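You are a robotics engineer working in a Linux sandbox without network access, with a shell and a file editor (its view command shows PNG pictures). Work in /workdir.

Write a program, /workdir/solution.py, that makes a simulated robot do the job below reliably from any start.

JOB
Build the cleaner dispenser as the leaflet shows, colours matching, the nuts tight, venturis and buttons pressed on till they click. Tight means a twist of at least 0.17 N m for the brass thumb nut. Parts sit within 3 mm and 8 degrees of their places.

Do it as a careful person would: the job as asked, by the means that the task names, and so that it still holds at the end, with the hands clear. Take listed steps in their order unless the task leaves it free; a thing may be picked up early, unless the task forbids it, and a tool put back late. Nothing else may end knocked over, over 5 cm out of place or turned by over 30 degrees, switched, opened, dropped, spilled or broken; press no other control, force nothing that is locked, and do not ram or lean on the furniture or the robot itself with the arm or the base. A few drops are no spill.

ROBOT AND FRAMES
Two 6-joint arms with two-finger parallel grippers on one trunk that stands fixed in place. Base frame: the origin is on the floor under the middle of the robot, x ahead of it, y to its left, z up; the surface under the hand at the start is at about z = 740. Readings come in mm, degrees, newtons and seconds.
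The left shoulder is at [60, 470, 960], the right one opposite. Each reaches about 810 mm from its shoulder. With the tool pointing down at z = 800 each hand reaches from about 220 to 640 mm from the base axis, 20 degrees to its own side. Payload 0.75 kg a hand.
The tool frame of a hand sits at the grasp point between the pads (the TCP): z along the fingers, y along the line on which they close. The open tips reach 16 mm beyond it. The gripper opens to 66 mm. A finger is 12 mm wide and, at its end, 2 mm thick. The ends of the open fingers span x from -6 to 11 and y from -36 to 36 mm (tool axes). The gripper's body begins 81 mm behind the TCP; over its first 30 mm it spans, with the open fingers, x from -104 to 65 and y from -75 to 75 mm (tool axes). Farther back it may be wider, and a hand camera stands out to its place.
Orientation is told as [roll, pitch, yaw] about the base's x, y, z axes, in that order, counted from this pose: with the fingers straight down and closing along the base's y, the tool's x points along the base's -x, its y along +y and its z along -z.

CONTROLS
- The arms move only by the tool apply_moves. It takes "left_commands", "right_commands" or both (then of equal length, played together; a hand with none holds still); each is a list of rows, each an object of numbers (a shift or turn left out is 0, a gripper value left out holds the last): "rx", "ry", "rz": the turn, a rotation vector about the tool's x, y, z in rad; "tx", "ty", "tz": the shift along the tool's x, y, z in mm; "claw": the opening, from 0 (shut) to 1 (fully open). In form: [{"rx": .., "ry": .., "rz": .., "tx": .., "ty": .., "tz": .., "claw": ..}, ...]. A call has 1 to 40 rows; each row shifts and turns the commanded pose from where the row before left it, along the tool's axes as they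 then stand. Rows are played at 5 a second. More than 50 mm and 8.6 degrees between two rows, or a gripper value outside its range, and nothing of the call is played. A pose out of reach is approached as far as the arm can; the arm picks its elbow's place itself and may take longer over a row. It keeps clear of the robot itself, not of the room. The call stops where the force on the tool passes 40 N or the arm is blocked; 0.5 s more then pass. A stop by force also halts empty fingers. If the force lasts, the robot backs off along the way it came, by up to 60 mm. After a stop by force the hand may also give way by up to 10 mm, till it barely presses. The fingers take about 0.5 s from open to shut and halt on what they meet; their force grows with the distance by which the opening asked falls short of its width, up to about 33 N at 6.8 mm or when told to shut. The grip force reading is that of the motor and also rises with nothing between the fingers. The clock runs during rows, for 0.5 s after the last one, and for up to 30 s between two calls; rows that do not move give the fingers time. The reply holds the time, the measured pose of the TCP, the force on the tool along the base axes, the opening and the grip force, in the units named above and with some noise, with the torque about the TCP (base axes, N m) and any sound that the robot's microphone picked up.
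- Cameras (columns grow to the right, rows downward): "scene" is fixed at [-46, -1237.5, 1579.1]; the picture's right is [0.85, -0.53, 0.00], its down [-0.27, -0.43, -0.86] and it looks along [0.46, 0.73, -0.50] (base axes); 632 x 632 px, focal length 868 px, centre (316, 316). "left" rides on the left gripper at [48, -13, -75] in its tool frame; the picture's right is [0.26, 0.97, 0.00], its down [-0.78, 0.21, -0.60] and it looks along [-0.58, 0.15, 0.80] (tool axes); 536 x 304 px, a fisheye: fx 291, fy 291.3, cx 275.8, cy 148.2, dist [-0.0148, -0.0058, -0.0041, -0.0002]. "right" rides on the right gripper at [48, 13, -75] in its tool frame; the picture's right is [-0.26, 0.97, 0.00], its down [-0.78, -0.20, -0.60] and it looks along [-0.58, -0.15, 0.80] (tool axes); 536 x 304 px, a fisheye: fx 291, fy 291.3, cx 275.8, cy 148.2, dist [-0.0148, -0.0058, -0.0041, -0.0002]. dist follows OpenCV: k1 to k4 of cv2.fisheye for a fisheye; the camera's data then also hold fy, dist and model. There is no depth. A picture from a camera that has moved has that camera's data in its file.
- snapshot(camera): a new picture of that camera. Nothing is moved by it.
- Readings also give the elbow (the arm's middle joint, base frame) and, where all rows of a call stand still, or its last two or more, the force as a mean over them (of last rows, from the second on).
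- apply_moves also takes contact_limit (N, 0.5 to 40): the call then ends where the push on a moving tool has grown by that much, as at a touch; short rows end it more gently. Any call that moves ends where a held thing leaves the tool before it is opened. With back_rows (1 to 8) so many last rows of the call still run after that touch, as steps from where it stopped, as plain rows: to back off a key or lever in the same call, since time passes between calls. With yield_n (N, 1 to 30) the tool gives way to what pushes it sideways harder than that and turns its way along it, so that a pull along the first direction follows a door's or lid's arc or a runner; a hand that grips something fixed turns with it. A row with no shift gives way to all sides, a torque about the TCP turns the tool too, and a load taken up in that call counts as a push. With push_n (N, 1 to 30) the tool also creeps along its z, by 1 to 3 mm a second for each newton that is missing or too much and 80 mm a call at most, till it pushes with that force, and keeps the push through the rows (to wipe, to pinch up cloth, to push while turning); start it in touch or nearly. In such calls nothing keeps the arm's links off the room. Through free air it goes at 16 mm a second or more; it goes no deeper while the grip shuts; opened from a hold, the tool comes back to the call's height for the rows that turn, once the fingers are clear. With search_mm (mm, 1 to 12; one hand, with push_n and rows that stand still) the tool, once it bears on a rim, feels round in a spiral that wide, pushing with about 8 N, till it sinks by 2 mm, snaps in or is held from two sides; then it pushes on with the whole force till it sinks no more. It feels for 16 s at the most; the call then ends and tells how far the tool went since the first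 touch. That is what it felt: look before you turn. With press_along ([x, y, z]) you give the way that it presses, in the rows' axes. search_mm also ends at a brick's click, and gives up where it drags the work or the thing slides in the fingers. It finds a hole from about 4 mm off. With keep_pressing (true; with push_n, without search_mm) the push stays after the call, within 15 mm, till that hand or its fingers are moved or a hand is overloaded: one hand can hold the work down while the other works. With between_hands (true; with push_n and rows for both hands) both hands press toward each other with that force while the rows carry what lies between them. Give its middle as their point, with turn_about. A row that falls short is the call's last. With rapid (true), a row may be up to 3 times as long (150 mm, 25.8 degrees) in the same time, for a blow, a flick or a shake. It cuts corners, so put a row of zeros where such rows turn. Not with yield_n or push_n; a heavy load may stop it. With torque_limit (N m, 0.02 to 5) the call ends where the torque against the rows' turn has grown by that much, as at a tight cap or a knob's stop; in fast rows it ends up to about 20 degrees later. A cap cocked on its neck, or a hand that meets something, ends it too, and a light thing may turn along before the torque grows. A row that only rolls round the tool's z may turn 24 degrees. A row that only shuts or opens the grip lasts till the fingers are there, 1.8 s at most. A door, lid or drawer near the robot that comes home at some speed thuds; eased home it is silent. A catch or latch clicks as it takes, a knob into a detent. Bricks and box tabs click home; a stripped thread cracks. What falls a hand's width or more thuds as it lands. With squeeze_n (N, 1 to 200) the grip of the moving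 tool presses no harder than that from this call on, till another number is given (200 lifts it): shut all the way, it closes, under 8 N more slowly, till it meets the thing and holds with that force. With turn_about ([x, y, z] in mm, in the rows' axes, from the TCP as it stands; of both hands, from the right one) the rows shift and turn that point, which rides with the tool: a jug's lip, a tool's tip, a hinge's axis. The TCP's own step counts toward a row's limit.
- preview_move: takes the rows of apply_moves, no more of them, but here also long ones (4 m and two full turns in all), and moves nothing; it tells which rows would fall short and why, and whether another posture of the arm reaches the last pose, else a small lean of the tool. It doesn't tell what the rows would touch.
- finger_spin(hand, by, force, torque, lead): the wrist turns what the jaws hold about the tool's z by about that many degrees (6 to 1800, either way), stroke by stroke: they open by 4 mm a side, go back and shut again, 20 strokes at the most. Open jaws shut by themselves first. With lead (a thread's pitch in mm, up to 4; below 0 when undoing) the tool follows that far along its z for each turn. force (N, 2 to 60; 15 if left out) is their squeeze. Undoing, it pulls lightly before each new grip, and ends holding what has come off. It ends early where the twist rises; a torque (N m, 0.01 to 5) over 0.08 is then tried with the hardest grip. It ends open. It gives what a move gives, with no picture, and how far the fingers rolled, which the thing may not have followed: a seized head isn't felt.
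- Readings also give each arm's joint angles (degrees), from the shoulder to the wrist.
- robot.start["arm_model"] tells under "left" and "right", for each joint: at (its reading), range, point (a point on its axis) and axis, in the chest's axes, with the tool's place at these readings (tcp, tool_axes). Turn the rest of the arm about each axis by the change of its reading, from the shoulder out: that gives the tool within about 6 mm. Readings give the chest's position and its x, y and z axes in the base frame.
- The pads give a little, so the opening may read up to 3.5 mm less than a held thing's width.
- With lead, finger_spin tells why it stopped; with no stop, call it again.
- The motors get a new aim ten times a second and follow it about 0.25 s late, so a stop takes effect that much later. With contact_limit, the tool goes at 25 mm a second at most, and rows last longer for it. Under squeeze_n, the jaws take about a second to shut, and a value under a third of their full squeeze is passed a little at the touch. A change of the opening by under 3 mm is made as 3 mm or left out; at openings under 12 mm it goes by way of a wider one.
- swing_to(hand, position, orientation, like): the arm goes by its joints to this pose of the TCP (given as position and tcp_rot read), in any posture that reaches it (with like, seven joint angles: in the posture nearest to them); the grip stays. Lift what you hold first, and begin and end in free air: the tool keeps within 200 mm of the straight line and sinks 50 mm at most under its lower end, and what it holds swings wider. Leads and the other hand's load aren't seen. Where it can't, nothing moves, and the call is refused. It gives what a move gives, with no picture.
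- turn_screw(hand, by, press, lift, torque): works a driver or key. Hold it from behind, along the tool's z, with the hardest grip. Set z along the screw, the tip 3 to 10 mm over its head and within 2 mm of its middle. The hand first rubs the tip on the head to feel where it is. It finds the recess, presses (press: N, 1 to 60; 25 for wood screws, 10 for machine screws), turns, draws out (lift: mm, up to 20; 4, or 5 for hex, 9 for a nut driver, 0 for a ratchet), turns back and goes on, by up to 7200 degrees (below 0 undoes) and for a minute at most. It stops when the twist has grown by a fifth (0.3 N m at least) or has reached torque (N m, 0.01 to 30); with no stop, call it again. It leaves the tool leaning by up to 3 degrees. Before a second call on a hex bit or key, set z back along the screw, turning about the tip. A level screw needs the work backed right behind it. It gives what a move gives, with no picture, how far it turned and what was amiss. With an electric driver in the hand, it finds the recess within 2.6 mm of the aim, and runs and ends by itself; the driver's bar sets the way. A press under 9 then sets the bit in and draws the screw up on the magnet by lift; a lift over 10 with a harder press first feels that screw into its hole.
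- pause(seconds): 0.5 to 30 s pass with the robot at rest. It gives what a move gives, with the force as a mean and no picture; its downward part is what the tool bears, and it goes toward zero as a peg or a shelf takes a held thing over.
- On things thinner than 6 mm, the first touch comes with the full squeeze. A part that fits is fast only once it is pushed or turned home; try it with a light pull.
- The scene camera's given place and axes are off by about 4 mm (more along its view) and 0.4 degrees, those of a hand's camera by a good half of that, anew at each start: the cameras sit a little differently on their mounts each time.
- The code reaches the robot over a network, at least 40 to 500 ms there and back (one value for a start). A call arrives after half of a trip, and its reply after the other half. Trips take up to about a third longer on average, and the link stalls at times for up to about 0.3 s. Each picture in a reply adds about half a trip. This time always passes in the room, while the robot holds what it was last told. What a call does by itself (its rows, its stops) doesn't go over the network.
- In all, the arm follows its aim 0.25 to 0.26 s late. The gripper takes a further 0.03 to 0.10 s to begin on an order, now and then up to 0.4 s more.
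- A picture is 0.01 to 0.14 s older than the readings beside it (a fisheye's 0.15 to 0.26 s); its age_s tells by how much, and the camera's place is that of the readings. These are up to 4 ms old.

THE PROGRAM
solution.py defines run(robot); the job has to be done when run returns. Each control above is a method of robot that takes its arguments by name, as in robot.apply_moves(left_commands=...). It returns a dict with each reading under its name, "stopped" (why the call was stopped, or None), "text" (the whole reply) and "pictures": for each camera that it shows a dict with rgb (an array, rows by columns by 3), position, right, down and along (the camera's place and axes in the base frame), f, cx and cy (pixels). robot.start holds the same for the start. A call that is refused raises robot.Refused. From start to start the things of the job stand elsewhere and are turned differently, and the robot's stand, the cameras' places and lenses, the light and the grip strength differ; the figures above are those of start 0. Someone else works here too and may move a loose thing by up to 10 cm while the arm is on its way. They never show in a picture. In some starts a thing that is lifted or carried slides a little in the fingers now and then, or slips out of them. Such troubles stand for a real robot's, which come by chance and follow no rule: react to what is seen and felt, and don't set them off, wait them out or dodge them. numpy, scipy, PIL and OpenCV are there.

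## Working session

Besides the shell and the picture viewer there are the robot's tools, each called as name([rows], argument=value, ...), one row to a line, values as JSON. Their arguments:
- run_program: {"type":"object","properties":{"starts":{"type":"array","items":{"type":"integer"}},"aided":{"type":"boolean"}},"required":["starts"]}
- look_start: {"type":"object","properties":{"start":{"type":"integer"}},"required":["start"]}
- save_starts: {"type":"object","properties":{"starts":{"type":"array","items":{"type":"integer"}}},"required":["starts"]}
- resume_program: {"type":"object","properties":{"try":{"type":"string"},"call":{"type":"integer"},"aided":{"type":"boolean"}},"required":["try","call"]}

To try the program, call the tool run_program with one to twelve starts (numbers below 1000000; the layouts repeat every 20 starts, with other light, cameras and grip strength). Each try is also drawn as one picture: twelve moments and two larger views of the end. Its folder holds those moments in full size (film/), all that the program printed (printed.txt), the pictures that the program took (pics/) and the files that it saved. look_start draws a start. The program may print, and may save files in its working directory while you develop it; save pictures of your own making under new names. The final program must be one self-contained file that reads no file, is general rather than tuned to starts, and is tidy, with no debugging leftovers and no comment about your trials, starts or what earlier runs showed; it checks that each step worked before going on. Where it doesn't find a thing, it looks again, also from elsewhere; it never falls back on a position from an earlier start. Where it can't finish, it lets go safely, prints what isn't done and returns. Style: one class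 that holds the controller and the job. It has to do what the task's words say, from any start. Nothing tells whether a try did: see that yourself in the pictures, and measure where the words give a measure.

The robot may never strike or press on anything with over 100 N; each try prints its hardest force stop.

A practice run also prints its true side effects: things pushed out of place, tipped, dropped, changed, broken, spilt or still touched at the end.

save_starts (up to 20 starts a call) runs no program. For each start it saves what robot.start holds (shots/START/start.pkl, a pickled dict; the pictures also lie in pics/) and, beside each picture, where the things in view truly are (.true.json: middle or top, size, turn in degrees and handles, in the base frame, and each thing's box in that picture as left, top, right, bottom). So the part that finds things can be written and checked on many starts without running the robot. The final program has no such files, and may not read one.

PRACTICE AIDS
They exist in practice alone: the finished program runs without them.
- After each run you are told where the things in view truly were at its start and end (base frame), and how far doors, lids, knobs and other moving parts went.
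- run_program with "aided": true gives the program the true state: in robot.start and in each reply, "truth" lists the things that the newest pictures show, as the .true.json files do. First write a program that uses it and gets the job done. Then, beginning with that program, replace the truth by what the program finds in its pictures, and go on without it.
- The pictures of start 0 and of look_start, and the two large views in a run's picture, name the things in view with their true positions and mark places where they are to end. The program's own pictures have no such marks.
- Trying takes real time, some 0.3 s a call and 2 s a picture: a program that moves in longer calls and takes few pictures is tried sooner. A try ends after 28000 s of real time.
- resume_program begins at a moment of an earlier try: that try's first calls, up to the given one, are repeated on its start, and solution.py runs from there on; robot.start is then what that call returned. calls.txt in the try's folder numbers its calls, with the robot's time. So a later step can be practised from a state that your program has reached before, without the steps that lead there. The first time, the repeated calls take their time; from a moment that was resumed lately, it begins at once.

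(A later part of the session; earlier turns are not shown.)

run_program(starts=[2,3,5,6,7,8], aided=true)

```text
start 2: the program ran to its end; ended at 1595 s after 992 calls; force stops 0; side effects: none; picture: runs/042_start2/film.png
truly, at the start (base frame, mm): dispenser chassis middle [536.0, -5.0, 771.0], turned -82.0 degrees; red piston middle [642.0, 192.0, 770.0], turned 104.0 degrees; yellow metering tip middle [713.0, 230.0, 758.0], turned 102.0 degrees; return spring middle [527.0, -314.0, 751.0], turned 80.0 degrees; blue piston middle [537.0, 278.0, 770.0], turned 98.0 degrees; purple metering tip middle [697.0, 308.0, 758.0], turned 102.0 degrees; return spring middle [539.0, -192.0, 751.0], turned 102.0 degrees; green piston middle [536.0, 180.0, 770.0], turned 72.0 degrees; orange metering tip middle [705.0, 269.0, 758.0], turned 102.0 degrees; return spring middle [381.0, -267.0, 751.0], turned 109.0 degrees; valve cover middle [666.0, -344.0, 747.0], turned -93.0 degrees; venturi middle [422.0, 204.0, 756.0], turned -74.0 degrees; red push button middle [526.0, -405.0, 749.0], turned 90.0 degrees; venturi middle [374.0, 147.0, 756.0], turned -101.0 degrees; blue push button middle [599.0, -231.0, 749.0], turned 84.0 degrees; venturi middle [401.0, 294.0, 756.0], turned -111.0 degrees
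truly, at the end (base frame, mm): dispenser chassis middle [313.0, -88.0, 771.0], turned -85.0 degrees; yellow metering tip middle [296.0, -29.0, 785.0], turned 49.0 degrees; purple metering tip middle [303.0, -97.0, 785.0], turned 33.0 degrees; orange metering tip middle [308.0, -165.0, 785.0], turned 49.0 degrees; valve cover middle [358.0, -92.0, 778.0], turned -85.0 degrees; venturi middle [302.0, -165.0, 764.0], turned -85.0 degrees; red push button middle [352.0, -24.0, 817.0], turned 127.0 degrees; venturi middle [296.0, -97.0, 764.0], turned -84.0 degrees; blue push button middle [359.0, -92.0, 817.0], turned 120.0 degrees; venturi middle [290.0, -30.0, 764.0], turned -84.0 degrees; green push button middle [365.0, -160.0, 817.0], turned 106.0 degrees; brass thumb nut middle [368.0, -201.0, 793.0], turned 105.0 degrees; brass thumb nut middle [348.0, 18.0, 793.0], turned 111.0 degrees
(0.61, 221, 0.8) d(tool) [-0.3, 0.0, -0.3]
[941 1531s]     settle miss [-0.7, -0.5, -1.0] rel [0.4, -0.7, 13.5, 1.4, 1.2, -0.0]
[944 1534s]     settle miss [-0.7, 0.7, 0.1] rel [-0.8, -0.7, 14.6, 1.2, 1.3, 0.1]
[947 1537s]     settle miss [-0.3, 0.2, -0.2] rel [-0.2, -0.2, 14.3, 1.5, 1.3, -0.1]
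[949 1539s]     settle miss [0.3, 0.5, -0.2] rel [-0.5, 0.3, 5.3, 0.5, 0.6, 0.1]
[951 1541s]     settle miss [0.4, 0.7, 2.9] rel [-0.7, 0.5, 1.4, 0.1, 0.2, 0.0]
[953 1543s]     press [0.4, -0.3, -0.6] [1.9, 3.9, 15.5]
[954 1544s] swing_to | None | heard: snap
[955 1545s]     press [-0.7, -1.7, -2.0] [-2.3, -1.3, 19.1]
[955 1545s]   leaving [1.1, -0.3, -0.6, 0.1, -0.2, 0.2]
[960 1551s]   see 116 chassis steel (0.66, 178, 1.2) d(tool) [-0.3, -0.3, -0.0]
[960 1551s]   see 116 button blue (0.85, 64, 1.3) d(tool) [0.2, -0.5, -0.4]
[960 1551s]   left button blue [0.4, 0.1, 0.3, -0.5, -0.0, -0.0]
[960 1551s] CK install_button_blue_0.0 pic 117
[960 1551s] STEP install_button_green_68.0
[960 1551s] pick right button green [484.4, -239.9, 740.0, -0.0, 0.0] tilt 0 w 30.7 cost 0.0
[963 1557s]     settle miss [0.3, 0.2, 0.3]
[964 1557s]   see 117 button green (0.8, 61, 0.4) d(tool) [0.4, 0.5, 0.3]
[967 1561s]     settle miss [0.5, -1.1, -0.8]
[968 1563s]   held 29.8 pt [3.5, 0.0, 11.2]
[971 1569s]     settle miss [-0.2, 0.6, -1.4] rel [-0.6, -0.2, 19.1, 1.9, 1.7, 0.2]
[972 1569s]   see 118 button green (0.75, 57, 0.7) d(tool) [0.2, 0.1, 0.3]
[972 1569s]   see 118 chassis steel (0.62, 277, 1.1) d(tool) [-0.3, -0.1, -0.0]
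[975 1573s]     settle miss [0.2, -0.1, 0.6] rel [0.1, 0.2, 15.1, 1.7, 1.2, -0.5]
[977 1575s]     settle miss [0.1, 0.7, 0.0] rel [-0.7, 0.1, 5.5, 0.5, 0.5, 0.2]
[979 1577s]     settle miss [0.6, 0.5, 3.1] rel [-0.5, 0.7, 1.6, 0.3, 0.2, 0.1]
[981 1579s]     press [-0.2, -0.9, -1.0] [2.4, 2.6, 15.6]
[983 1581s]     press [-0.4, -1.8, -0.9] [-1.6, -0.1, 21.4]
[984 1582s] swing_to | None | heard: snap
[985 1583s]     press [-0.4, -1.7, -2.0] [-0.1, 1.9, 26.8]
[985 1583s]   leaving [1.3, 0.1, -0.4, 0.3, -0.3, 0.5]
[990 1589s]   see 119 chassis steel (0.65, 260, 0.2) d(tool) [0.0, 0.1, -0.0]
[990 1589s]   see 119 button green (0.83, 62, 3.3) d(tool) [0.9, -0.6, -0.5]
[990 1589s]   left button green [1.0, -0.2, 0.3, -0.6, -0.0, -0.0]
[990 1589s] CK install_button_green_68.0 pic 120
The dispenser is built.
[990 1589s] STEP retire_left
[991 1591s] CK retire_left pic 120
[991 1591s] STEP retire_right
[992 1595s] CK retire_right pic 120
[992 1595s] real 2082 cpu 77 MB 175

start 3: the program ran to its end; ended at 1227 s after 589 calls; force stops 0; side effects: none; picture: runs/042_start3/film.png
truly, at the start (base frame, mm): dispenser chassis middle [559.0, -23.0, 771.0], turned -70.0 degrees; red piston middle [657.0, 205.0, 770.0], turned 93.0 degrees; yellow metering tip middle [664.0, 255.0, 758.0], turned 85.0 degrees; return spring middle [328.0, -165.0, 751.0], turned 70.0 degrees; blue piston middle [581.0, 347.0, 770.0], turned 62.0 degrees; purple metering tip middle [671.0, 335.0, 758.0], turned 85.0 degrees; return spring middle [440.0, -266.0, 751.0], turned 118.0 degrees; green piston middle [597.0, 188.0, 770.0], turned 109.0 degrees; orange metering tip middle [667.0, 295.0, 758.0], turned 85.0 degrees; return spring middle [389.0, -317.0, 751.0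], turned 100.0 degrees; valve cover middle [684.0, -375.0, 747.0], turned -78.0 degrees; venturi middle [359.0, 124.0, 756.0], turned -83.0 degrees; red push button middle [593.0, -397.0, 749.0], turned 84.0 degrees; venturi middle [358.0, 209.0, 756.0], turned -114.0 degrees; blue push button middle [537.0, -251.0, 749.0], turned 96.0 degrees; venturi middle [515.0, 208.0, 756.0], turned -97.0 degrees
truly, at the end (base frame, mm): dispenser chassis middle [307.0, -77.0, 771.0], turned -75.0 degrees; red piston middle [335.0, -7.0, 790.0], turned 64.0 degrees; yellow metering tip middle [280.0, -21.0, 785.0], turned 42.0 degrees; return spring middle [331.0, -271.0, 751.0], turned 57.0 degrees; blue piston middle [581.0, 347.0, 770.0], turned 62.0 degrees; purple metering tip middle [299.0, -87.0, 785.0], turned 40.0 degrees; return spring middle [440.0, -266.0, 751.0], turned 118.0 degrees; green piston middle [597.0, 188.0, 770.0], turned 109.0 degrees; orange metering tip middle [317.0, -153.0, 785.0], turned 55.0 degrees; return spring middle [389.0, -317.0, 751.0], turned 100.0 degrees; valve cover middle [684.0, -375.0, 747.0], turned -78.0 degrees; venturi middle [292.0, -89.0, 764.0], turned -74.0 degrees; red push button middle [593.0, -397.0, 749.0], turned 84.0 degrees; venturi middle [274.0, -23.0, 764.0], turned -74.0 degrees; blue push button middle [537.0, -251.0, 749.0], turned 96.0 degrees; venturi middle [310.0, -154.0, 764.0], turned -75.0 degrees
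]
[578 1203s]   see 142 nut brass None d(tool) [0.0, 0.0, 0.0]
[578 1203s]   see 142 spring wire None d(tool) [0.0, 0.0, 0.0]
[578 1203s]   see 142 spring wire None d(tool) [0.0, 0.0, 0.0]
[578 1203s]   see 142 spring wire None d(tool) [0.0, 0.0, 0.0]
[578 1203s]   see 142 button red None d(tool) [0.0, 0.0, 0.0]
[578 1203s]   see 142 button blue (0.58, 13, 1.2) d(tool) [-0.3, -0.2, -0.1]
[578 1203s]   see 142 button green None d(tool) [0.0, 0.0, 0.0]
[580 1208s]   see 143 chassis steel (0.68, 44, 0.2) d(tool) [0.1, -0.3, 0.0]
[580 1208s]   see 143 rack black (0.68, 52, 1.9) d(tool) [0.5, 0.3, -0.5]
[580 1208s]   see 143 cover black (0.72, 58, 1.2) d(tool) [0.3, 0.7, 0.2]
[580 1208s]   see 143 piston green None d(tool) [0.0, 0.0, 0.0]
[580 1208s]   see 143 nut brass None d(tool) [0.0, 0.0, 0.0]
[580 1208s]   see 143 nut brass None d(tool) [0.0, 0.0, 0.0]
[580 1208s]   see 143 spring wire (0.84, 11, 0.4) d(tool) [-0.1, -0.1, -0.2]
[580 1208s]   see 143 spring wire None d(tool) [0.0, 0.0, 0.0]
[580 1208s]   see 143 spring wire (0.8, 11, 0.2) d(tool) [-0.1, 0.1, -0.0]
[580 1208s]   see 143 button red (0.78, 10, 0.1) d(tool) [-0.1, -0.1, -0.1]
[580 1208s]   see 143 button blue (0.47, 19, 3.4) d(tool) [-0.7, 0.1, 0.4]
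[580 1208s]   see 143 button green (0.82, 15, 0.1) d(tool) [-0.0, -0.0, -0.1]
[580 1208s]   see 143 piston blue (0.5, 13, 1.8) d(tool) [-0.1, -6.4, -1.1]
setback: no way to take the piston
[580 1208s] RECOVER [('left', 65.5, None), ('right', 66.0, None)] pic 144
setback: no way to take the piston
[581 1212s] RECOVER [('left', 65.5, None), ('right', 66.0, None)] pic 144
setback: no way to take the piston
[582 1213s] RECOVER [('left', 65.5, None), ('right', 66.0, None)] pic 144
setback: no way to take the piston
[583 1215s] RECOVER [('left', 65.5, None), ('right', 66.0, None)] pic 144
setback: no way to take the piston
[584 1216s] RECOVER [('left', 65.5, None), ('right', 66.0, None)] pic 144
setback: no way to take the piston
[585 1218s] RECOVER [('left', 65.5, None), ('right', 66.0, None)] pic 144
setback: no way to take the piston
[586 1219s] RECOVER [('left', 65.5, None), ('right', 66.0, None)] pic 144
Stopped: no way to take the piston. Not done: blue piston, green piston, black cover, brass nut, brass nut, wire spring, wire spring, wire spring, red button, blue button, green button
[587 1221s] STEP retire_left
[588 1224s] CK retire_left pic 144
[588 1224s] STEP retire_right
[589 1226s] CK retire_right pic 144
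[589 1226s] real 1062 cpu 82 MB 173

start 5: the program ran to its end; ended at 1516 s after 929 calls; force stops 1, the hardest at 40 N; side effects: none; picture: runs/042_start5/film.png
truly, at the start (base frame, mm): dispenser chassis middle [563.0, -31.0, 771.0], turned -76.0 degrees; red piston middle [594.0, 249.0, 770.0], turned 61.0 degrees; yellow metering tip middle [682.0, 248.0, 758.0], turned 83.0 degrees; return spring middle [390.0, -191.0, 751.0], turned 104.0 degrees; blue piston middle [606.0, 305.0, 770.0], turned 103.0 degrees; purple metering tip middle [692.0, 328.0, 758.0], turned 83.0 degrees; return spring middle [457.0, -234.0, 751.0], turned 56.0 degrees; green piston middle [567.0, 179.0, 770.0], turned 102.0 degrees; orange metering tip middle [687.0, 288.0, 758.0], turned 83.0 degrees; return spring middle [466.0, -329.0, 751.0], turned 52.0 degrees; valve cover middle [691.0, -377.0, 747.0], turned -104.0 degrees; venturi middle [498.0, 185.0, 756.0], turned -54.0 degrees; red push button middle [535.0, -381.0, 749.0], turned 78.0 degrees; venturi middle [374.0, 192.0, 756.0], turned -67.0 degrees; blue push button middle [402.0, -144.0, 749.0], turned 117.0 degrees; venturi middle [432.0, 346.0, 756.0], turned -65.0 degrees
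truly, at the end (base frame, mm): dispenser chassis middle [299.0, -71.0, 771.0], turned -73.0 degrees; yellow metering tip middle [272.0, -17.0, 785.0], turned 39.0 degrees; purple metering tip middle [291.0, -82.0, 785.0], turned 39.0 degrees; orange metering tip middle [310.0, -147.0, 785.0], turned 39.0 degrees; return spring middle [364.0, -131.0, 797.0], turned 83.0 degrees; valve cover middle [344.0, -66.0, 778.0], turned -73.0 degrees; venturi middle [304.0, -148.0, 764.0], turned -74.0 degrees; venturi middle [285.0, -83.0, 764.0], turned -73.0 degrees; venturi middle [265.0, -18.0, 764.0], turned -73.0 degrees; green push button middle [364.0, -131.0, 817.0], turned 100.0 degrees; brass thumb nut middle [376.0, -171.0, 793.0], turned 94.0 degrees; brass thumb nut middle [313.0, 40.0, 793.0], turned 120.0 degrees; tip holder middle [686.0, 288.0, 747.0], turned -97.0 degrees
 held 29.5 pt [4.2, 0.0, 11.7]
[882 1454s]     settle miss [0.9, 0.4, 3.3] rel [-0.2, 1.0, 23.8, 2.4, 2.0, -0.3]
[883 1454s]   see 111 button blue (0.7, 53, 0.9) d(tool) [-0.0, 0.2, -0.0]
[883 1454s]   see 111 chassis steel (0.55, 190, 0.6) d(tool) [-0.1, -0.3, -0.1]
[886 1458s]     settle miss [-0.5, 0.2, 0.6] rel [-0.4, -0.4, 15.1, 1.4, 1.2, -0.0]
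[888 1460s]     settle miss [-0.2, -0.0, 0.2] rel [-0.0, -0.2, 5.7, 0.7, 0.5, -0.0]
[890 1463s]     settle miss [0.4, 0.5, 3.0] rel [-0.4, 0.5, 1.5, -0.0, -0.0, 0.0]
[892 1465s]     press [-0.6, -0.4, -0.7] [-0.3, -1.1, 14.7]
[894 1466s] pause | None | heard: snap
[894 1466s]     press [-0.5, -0.8, -1.9] [3.3, 2.1, 21.2]
[894 1466s]   leaving [0.1, -0.4, -0.3, -0.4, 0.1, -0.4]
[899 1472s]   see 112 chassis steel (0.65, 166, 0.6) d(tool) [-0.2, -0.1, -0.0]
[899 1472s]   see 112 button blue (0.82, 64, 1.0) d(tool) [-0.1, 0.3, -0.3]
[899 1472s]   left button blue [-0.3, -0.3, 0.2, -0.7, 0.0, 0.0]
[899 1472s] CK install_button_blue_0.0 pic 113
[899 1472s] STEP install_button_green_68.0
[899 1472s] pick right button green [526.6, -325.9, 740.0, -0.0, 0.0] tilt 0 w 30.7 cost 0.0
[902 1480s]     settle miss [0.1, 0.2, 0.4]
[903 1480s]   see 113 button green (0.83, 64, 0.6) d(tool) [1.2, 0.2, -0.1]
[906 1484s]     settle miss [-0.2, -0.4, 0.1]
[907 1486s]   held 29.9 pt [3.3, 0.0, 12.1]
[910 1492s]     settle miss [0.4, -0.6, -1.7] rel [0.8, 0.2, 18.8, 2.1, 1.0, 0.0]
[911 1492s]   see 114 button green (0.76, 58, 0.4) d(tool) [0.0, 0.1, 0.1]
[911 1492s]   see 114 chassis steel (0.56, 251, 0.6) d(tool) [-0.3, 0.0, -0.2]
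[914 1496s]     settle miss [0.3, 0.4, 0.5] rel [-0.3, 0.4, 15.0, 1.7, 1.1, 0.1]
[916 1498s]     settle miss [-0.5, -0.3, 0.3] rel [0.1, -0.5, 5.8, 0.5, 0.3, -0.2]
[918 1500s]     settle miss [0.6, 0.9, 2.9] rel [-0.7, 0.9, 1.4, 0.1, 0.0, -0.2]
[920 1502s]     press [-0.6, -0.1, -0.9] [2.6, 2.7, 15.5]
[922 1504s] pause | None | heard: snap
[922 1504s]     press [-0.9, -1.5, -1.7] [2.1, 2.8, 20.2]
[922 1504s]   leaving [0.4, -0.7, -0.3, -0.4, 0.3, -0.7]
[927 1510s]   see 115 chassis steel (0.58, 225, 0.4) d(tool) [-0.1, 0.1, -0.2]
[927 1510s]   see 115 button green (0.82, 64, 1.5) d(tool) [0.6, 0.2, -0.3]
[927 1510s]   left button green [0.1, -0.7, 0.2, -0.7, -0.0, -0.0]
[927 1510s] CK install_button_green_68.0 pic 116
The dispenser is built.
[927 1510s] STEP retire_left
[928 1512s] CK retire_left pic 116
[928 1512s] STEP retire_right
[929 1516s] CK retire_right pic 116
[929 1516s] real 1980 cpu 79 MB 184

start 6: the program ran to its end; ended at 1870 s after 1133 calls; force stops 2, the hardest at 40 N; side effects: none; picture: runs/042_start6/film.png
truly, at the start (base frame, mm): dispenser chassis middle [544.0, -44.0, 771.0], turned -85.0 degrees; red piston middle [520.0, 175.0, 770.0], turned 81.0 degrees; yellow metering tip middle [670.0, 199.0, 758.0], turned 85.0 degrees; return spring middle [479.0, -269.0, 751.0], turned 83.0 degrees; blue piston middle [615.0, 355.0, 770.0], turned 112.0 degrees; purple metering tip middle [676.0, 279.0, 758.0], turned 85.0 degrees; return spring middle [430.0, -248.0, 751.0], turned 82.0 degrees; green piston middle [657.0, 138.0, 770.0], turned 88.0 degrees; orange metering tip middle [673.0, 239.0, 758.0], turned 85.0 degrees; return spring middle [379.0, -248.0, 751.0], turned 120.0 degrees; valve cover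 middle [667.0, -353.0, 747.0], turned -85.0 degrees; venturi middle [405.0, 175.0, 756.0], turned -58.0 degrees; red push button middle [527.0, -363.0, 749.0], turned 93.0 degrees; venturi middle [461.0, 239.0, 756.0], turned -92.0 degrees; blue push button middle [565.0, -251.0, 749.0], turned 96.0 degrees; venturi middle [449.0, 338.0, 756.0], turned -69.0 degrees
truly, at the end (base frame, mm): dispenser chassis middle [283.0, -78.0, 771.0], turned -74.0 degrees; red piston middle [310.0, -8.0, 790.0], turned 48.0 degrees; yellow metering tip middle [256.0, -24.0, 785.0], turned 42.0 degrees; return spring middle [479.0, -269.0, 751.0], turned 83.0 degrees; blue piston middle [328.0, -74.0, 790.0], turned 71.0 degrees; purple metering tip middle [274.0, -89.0, 785.0], turned 42.0 degrees; return spring middle [430.0, -248.0, 751.0], turned 82.0 degrees; green piston middle [346.0, -139.0, 790.0], turned 51.0 degrees; orange metering tip middle [292.0, -154.0, 785.0], turned 27.0 degrees; return spring middle [379.0, -248.0, 751.0], turned 120.0 degrees; valve cover middle [329.0, -73.0, 779.0], turned -74.0 degrees; venturi middle [268.0, -91.0, 764.0], turned -74.0 degrees; red push button middle [527.0, -363.0, 749.0], turned 93.0 degrees; venturi middle [250.0, -25.0, 764.0], turned -74.0 degrees; blue push button middle [514.0, -200.0, 749.0], turned 96.0 degrees; venturi middle [286.0, -156.0, 764.0], turned -74.0 degrees
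  see 288 button green None d(tool) [0.0, 0.0, 0.0]
[1124 1852s]   see 289 chassis steel None d(tool) [0.0, 0.0, 0.0]
[1124 1852s]   see 289 rack black (0.79, 61, 0.2) d(tool) [-0.1, -0.2, 0.2]
[1124 1852s]   see 289 spring wire None d(tool) [0.0, 0.0, 0.0]
[1124 1852s]   see 289 spring wire None d(tool) [0.0, 0.0, 0.0]
[1124 1852s]   see 289 button red None d(tool) [0.0, 0.0, 0.0]
[1124 1852s]   see 289 button blue None d(tool) [0.0, 0.0, 0.0]
[1124 1852s]   see 289 button green None d(tool) [0.0, 0.0, 0.0]
[1126 1856s]   see 290 chassis steel (0.62, 368, 0.4) d(tool) [0.2, -0.0, 0.3]
[1126 1856s]   see 290 rack black None d(tool) [0.0, 0.0, 0.0]
[1126 1856s]   see 290 spring wire (0.83, 13, 0.2) d(tool) [0.2, 0.2, -0.0]
[1126 1856s]   see 290 spring wire (0.78, 13, 1.8) d(tool) [-0.7, 0.6, -0.1]
[1126 1856s]   see 290 button red (0.82, 19, 0.6) d(tool) [0.1, 0.2, -0.3]
[1126 1856s]   see 290 button blue (0.82, 11, 0.1) d(tool) [0.0, 0.0, -0.1]
[1126 1856s]   see 290 button green (0.88, 19, 0.1) d(tool) [-0.0, 0.0, -0.1]
[1128 1859s]   see 291 chassis steel (0.49, 84, 0.2) d(tool) [-0.1, 0.1, 0.0]
[1128 1859s]   see 291 rack black (0.73, 22, 0.6) d(tool) [0.4, 0.0, -0.3]
[1128 1859s]   see 291 spring wire (0.85, 14, 0.4) d(tool) [0.3, -0.2, 0.0]
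[1128 1859s]   see 291 spring wire None d(tool) [0.0, 0.0, 0.0]
[1128 1859s]   see 291 button red (0.82, 20, 0.8) d(tool) [-0.1, -0.3, -0.2]
[1128 1859s]   see 291 button blue (0.89, 26, 0.5) d(tool) [-0.1, -0.1, -0.1]
[1128 1859s]   see 291 button green (0.88, 20, 0.3) d(tool) [-0.0, -0.1, -0.1]
[1130 1864s]   see 292 chassis steel (0.7, 196, 0.5) d(tool) [0.4, -0.4, 0.5]
[1130 1864s]   see 292 rack black (0.76, 15, 3.1) d(tool) [-0.8, 0.3, -1.3]
[1130 1864s]   see 292 spring wire None d(tool) [0.0, 0.0, 0.0]
[1130 1864s]   see 292 spring wire (0.65, 10, 1.2) d(tool) [0.7, -0.6, -1.2]
[1130 1864s]   see 292 button red (0.77, 11, 0.2) d(tool) [0.0, 0.2, -0.1]
[1130 1864s]   see 292 button blue (0.86, 16, 0.0) d(tool) [0.0, 0.0, 0.0]
[1130 1864s]   see 292 button green (0.74, 10, 0.1) d(tool) [0.0, 0.0, 0.1]
setback: a nut is not to be found
[1130 1864s] RECOVER [('left', 66.0, None), ('right', 66.0, None)] pic 293
Stopped: a nut is not to be found. Not done: brass nut, wire spring, wire spring, wire spring, red button, blue button, green button
[1131 1866s] STEP retire_left
[1132 1869s] CK retire_left pic 293
[1132 1869s] STEP retire_right
[1133 1870s] CK retire_right pic 293
[1133 1870s] real 2075 cpu 143 MB 217

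start 7: the program ran to its end; ended at 1530 s after 971 calls; force stops 0; side effects: none; picture: runs/042_start7/film.png
truly, at the start (base frame, mm): dispenser chassis middle [562.0, -93.0, 771.0], turned -98.0 degrees; red piston middle [591.0, 141.0, 770.0], turned 69.0 degrees; yellow metering tip middle [689.0, 162.0, 758.0], turned 102.0 degrees; return spring middle [357.0, -267.0, 751.0], turned 125.0 degrees; blue piston middle [466.0, 236.0, 770.0], turned 82.0 degrees; purple metering tip middle [673.0, 240.0, 758.0], turned 102.0 degrees; return spring middle [352.0, -384.0, 751.0], turned 60.0 degrees; green piston middle [655.0, 99.0, 770.0], turned 66.0 degrees; orange metering tip middle [681.0, 201.0, 758.0], turned 102.0 degrees; return spring middle [599.0, -477.0, 751.0], turned 129.0 degrees; valve cover middle [668.0, -454.0, 747.0], turned -87.0 degrees; venturi middle [488.0, 94.0, 756.0], turned -97.0 degrees; red push button middle [590.0, -345.0, 749.0], turned 80.0 degrees; venturi middle [379.0, 74.0, 756.0], turned -93.0 degrees; blue push button middle [560.0, -279.0, 749.0], turned 83.0 degrees; venturi middle [502.0, 141.0, 756.0], turned -90.0 degrees
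truly, at the end (base frame, mm): dispenser chassis middle [307.0, -81.0, 771.0], turned -93.0 degrees; red piston middle [355.0, -24.0, 790.0], turned 38.0 degrees; yellow metering tip middle [299.0, -20.0, 785.0], turned 54.0 degrees; return spring middle [348.0, -160.0, 797.0], turned 137.0 degrees; purple metering tip middle [295.0, -89.0, 785.0], turned 70.0 degrees; return spring middle [351.0, -92.0, 797.0], turned 101.0 degrees; orange metering tip middle [291.0, -156.0, 785.0], turned 38.0 degrees; valve cover middle [352.0, -93.0, 778.0], turned 87.0 degrees; venturi middle [293.0, -20.0, 764.0], turned -94.0 degrees; venturi middle [285.0, -156.0, 764.0], turned -94.0 degrees; blue push button middle [351.0, -92.0, 817.0], turned 125.0 degrees; venturi middle [289.0, -88.0, 764.0], turned -94.0 degrees; green push button middle [348.0, -160.0, 817.0], turned 97.0 degrees; brass thumb nut middle [345.0, -202.0, 793.0], turned 168.0 degrees; brass thumb nut middle [357.0, 18.0, 793.0], turned 120.0 degrees
1.6]
[923 1470s]     settle miss [0.1, -0.7, -2.4] rel [0.8, 0.1, 18.1, 1.6, 2.0, -0.1]
[924 1470s]   see 125 button blue (0.7, 55, 0.8) d(tool) [0.4, 0.1, 0.0]
[924 1470s]   see 125 chassis steel (0.7, 211, 1.3) d(tool) [-0.3, -0.4, -0.2]
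[927 1475s]     settle miss [-0.6, 0.4, 0.1] rel [-0.4, -0.6, 14.6, 1.2, 1.6, 0.4]
[930 1477s]     settle miss [-0.7, 0.2, -0.3] rel [-0.2, -0.7, 14.2, 1.1, 1.7, -0.0]
[932 1479s]     settle miss [-0.4, -0.0, 0.5] rel [0.1, -0.4, 6.0, 0.3, 0.5, 0.1]
[934 1481s]     settle miss [0.2, 0.7, 3.0] rel [-0.7, 0.1, 1.5, 0.0, 0.0, 0.2]
[936 1483s]     press [-0.1, -0.5, -0.9] [0.4, -1.5, 14.9]
[937 1484s] swing_to | None | heard: snap
[938 1485s]     press [-0.5, -1.3, -1.7] [1.3, 0.3, 20.8]
[938 1485s]   leaving [0.7, -0.4, -0.2, -0.3, -0.1, 0.0]
[943 1491s]   see 126 chassis steel (0.7, 209, 6.0) d(tool) [-0.6, 0.2, -0.6]
[943 1491s]   see 126 button blue (0.8, 63, 2.1) d(tool) [0.2, 0.4, -0.7]
[943 1491s]   left button blue [-0.1, -0.5, 0.5, -0.5, -0.3, -0.0]
[943 1491s] CK install_button_blue_0.0 pic 127
[943 1491s] STEP install_button_green_68.0
[943 1491s] pick right button green [439.3, -291.8, 740.0, 0.0, 0.0] tilt 0 w 30.7 cost 0.0
[946 1497s]     settle miss [-0.5, 0.0, -0.9]
[947 1497s]   see 127 button green (0.79, 62, 0.3) d(tool) [0.6, 0.4, -0.1]
[950 1501s]     settle miss [-0.6, -0.2, -0.1]
[951 1502s]   held 29.8 pt [3.0, 0.0, 11.9]
[954 1508s]     settle miss [0.2, 0.4, -0.3] rel [-0.4, 0.3, 20.2, 2.0, 1.8, 0.0]
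[955 1508s]   see 128 button green (0.77, 60, 0.3) d(tool) [0.1, 0.0, -0.0]
[955 1508s]   see 128 chassis steel (0.62, 263, 1.2) d(tool) [-0.4, 0.4, -0.0]
[958 1512s]     settle miss [0.4, 0.0, 0.1] rel [-0.0, 0.4, 14.6, 1.2, 1.5, -0.0]
[960 1514s]     settle miss [0.1, -0.3, 0.1] rel [0.3, 0.1, 5.6, 0.5, 0.6, -0.0]
[962 1516s]     settle miss [0.5, 0.3, 2.8] rel [-0.3, 0.5, 1.3, -0.0, 0.2, -0.1]
[963 1517s] swing_to | None | heard: snap
[964 1518s]     press [-0.7, -1.2, -1.4] [1.4, 0.5, 13.1]
[964 1518s]   leaving [0.9, -0.2, -0.2, -0.1, 0.0, -0.4]
[969 1524s]   see 129 chassis steel (0.67, 247, 0.5) d(tool) [-0.0, 0.0, 0.0]
[969 1524s]   see 129 button green (0.82, 67, 1.0) d(tool) [0.3, -0.1, -0.4]
[969 1524s]   left button green [0.3, -0.2, 0.3, -0.6, -0.1, -0.0]
[969 1524s] CK install_button_green_68.0 pic 130
The dispenser is built.
[969 1524s] STEP retire_left
[970 1526s] CK retire_left pic 130
[970 1526s] STEP retire_right
[971 1530s] CK retire_right pic 130
[971 1530s] real 1984 cpu 78 MB 183

start 8: the program ran to its end; ended at 1517 s after 1235 calls; force stops 1, the hardest at 40 N; side effects: none; picture: runs/042_start8/film.png
truly, at the start (base frame, mm): dispenser chassis middle [563.0, -21.0, 771.0], turned -105.0 degrees; red piston middle [495.0, 185.0, 770.0], turned 128.0 degrees; yellow metering tip middle [682.0, 243.0, 758.0], turned 55.0 degrees; return spring middle [403.0, -150.0, 751.0], turned 104.0 degrees; blue piston middle [456.0, 311.0, 770.0], turned 75.0 degrees; purple metering tip middle [728.0, 308.0, 758.0], turned 55.0 degrees; return spring middle [472.0, -247.0, 751.0], turned 65.0 degrees; green piston middle [592.0, 191.0, 770.0], turned 125.0 degrees; orange metering tip middle [705.0, 275.0, 758.0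], turned 55.0 degrees; return spring middle [386.0, -346.0, 751.0], turned 121.0 degrees; valve cover middle [659.0, -361.0, 747.0], turned -92.0 degrees; venturi middle [378.0, 159.0, 756.0], turned -92.0 degrees; red push button middle [513.0, -401.0, 749.0], turned 115.0 degrees; venturi middle [500.0, 233.0, 756.0], turned -90.0 degrees; blue push button middle [537.0, -219.0, 749.0], turned 61.0 degrees; venturi middle [554.0, 369.0, 756.0], turned -76.0 degrees
truly, at the end (base frame, mm): dispenser chassis middle [335.0, -77.0, 771.0], turned -108.0 degrees; red piston middle [495.0, 185.0, 770.0], turned 128.0 degrees; yellow metering tip middle [682.0, 243.0, 758.0], turned 55.0 degrees; return spring middle [410.0, -285.0, 751.0], turned 106.0 degrees; blue piston middle [456.0, 311.0, 770.0], turned 75.0 degrees; purple metering tip middle [728.0, 308.0, 758.0], turned 55.0 degrees; return spring middle [472.0, -247.0, 751.0], turned 65.0 degrees; green piston middle [592.0, 191.0, 770.0], turned 125.0 degrees; orange metering tip middle [705.0, 275.0, 758.0], turned 55.0 degrees; return spring middle [386.0, -346.0, 751.0], turned 121.0 degrees; valve cover middle [659.0, -361.0, 747.0], turned -92.0 degrees; venturi middle [316.0, -80.0, 764.0], turned -107.0 degrees; red push button middle [513.0, -401.0, 749.0], turned 115.0 degrees; venturi middle [324.0, 128.0, 756.0], turned -93.0 degrees; blue push button middle [547.0, -241.0, 749.0], turned 61.0 degrees; venturi middle [337.0, -15.0, 764.0], turned -108.0 degrees
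[-1.1, -1.2, -0.1] rel [1.5, -0.8, 18.5, 1.3, -2.0, -0.3]
[1186 1453s]     settle miss [-0.5, -0.5, 0.7] rel [0.6, -0.3, 19.1, 1.6, -1.9, -0.1]
[1188 1455s]     settle miss [-0.6, -2.4, 4.2] rel [2.7, 0.3, 13.6, 1.1, -1.4, -0.1]
[1190 1457s]   see 115 venturi white None d(tool) [0.0, 0.0, 0.0]
[1190 1457s]   see 115 chassis steel (0.61, 221, 2.4) d(tool) [-0.1, 0.2, -0.5]
[1193 1462s]     settle miss [-0.7, -0.7, 0.2] rel [0.8, -0.6, 18.8, 1.4, -1.9, 0.0]
[1196 1464s]     settle miss [-0.2, -0.2, 1.0] rel [0.2, -0.1, 19.4, 1.7, -2.0, -0.0]
[1198 1466s]     settle miss [-0.1, -2.7, 4.9] rel [2.8, 0.8, 14.3, 1.1, -1.4, -0.2]
[1200 1468s]   see 116 venturi white None d(tool) [0.0, 0.0, 0.0]
[1200 1468s]   see 116 chassis steel (0.62, 223, 5.3) d(tool) [0.5, 0.2, -0.7]
[1203 1473s]     settle miss [-1.2, -0.8, 0.3] rel [1.0, -1.7, 18.8, 1.6, -1.8, -0.3]
[1206 1476s]     settle miss [-1.6, -0.5, 0.6] rel [1.0, -2.3, 19.1, 1.4, -2.2, -0.1]
[1209 1478s]     settle miss [-0.2, -0.3, 1.0] rel [0.3, -0.9, 19.4, 1.7, -1.8, 0.0]
[1211 1480s]     settle miss [-0.5, -2.5, 2.9] rel [2.6, -0.4, 12.2, 1.1, -1.3, -0.4]
[1213 1482s]     settle miss [0.1, -2.7, 8.4] rel [2.6, 1.2, 6.8, 0.4, -0.5, -0.4]
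[1215 1484s]     settle miss [1.0, -1.5, 8.5] rel [3.3, 1.6, 6.9, 0.4, -0.3, 0.2]
[1217 1486s]     settle miss [-0.4, -5.1, 8.4] rel [3.1, 1.5, 6.7, 0.7, -0.6, -0.4]
[1219 1488s]     settle miss [-1.7, -2.8, 8.4] rel [3.1, 2.4, 6.7, 0.4, -0.2, -0.3]
[1221 1490s]     settle miss [3.6, -4.3, 8.3] rel [3.2, 2.2, 6.5, 0.9, -0.5, -0.2]
[1223 1492s]     settle miss [0.8, -3.4, 8.2] rel [3.0, 2.1, 6.5, 0.6, -0.5, -0.6]
setback: the venturi does not go down
[1223 1492s] RECOVER [('left', 13.3, 'venturi'), ('right', 65.9, None)] pic 117
Stopped: the venturi does not go down. Not done: white venturi, yellow tip, purple tip, orange tip, red piston, blue piston, green piston, black cover, brass nut, brass nut, wire spring, wire spring, wire spring, red button, blue button, green button
[1225 1495s] STEP retire_left
[1225 1495s] set_down [335.0, 120.0, 740.0, -90.0, 0.0]
[1227 1500s]   see 117 venturi white None d(tool) [0.0, 0.0, 0.0]
[1230 1504s]     settle miss [2.7, 1.0, 5.1] rel [-267.7, -43.0, -3.9, 1.4, 0.0, 18.2]
[1233 1509s]   see 118 venturi white (0.84, 75, 0.6) d(tool) [8.5, 3.6, -10.5]
[1233 1509s]   lies [327.8, 128.0, 740.0, -93.2, 0.0]
[1234 1515s] CK retire_left pic 119
[1234 1515s] STEP retire_right
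[1235 1516s] CK retire_right pic 119
[1235 1516s] real 1968 cpu 99 MB 192
```

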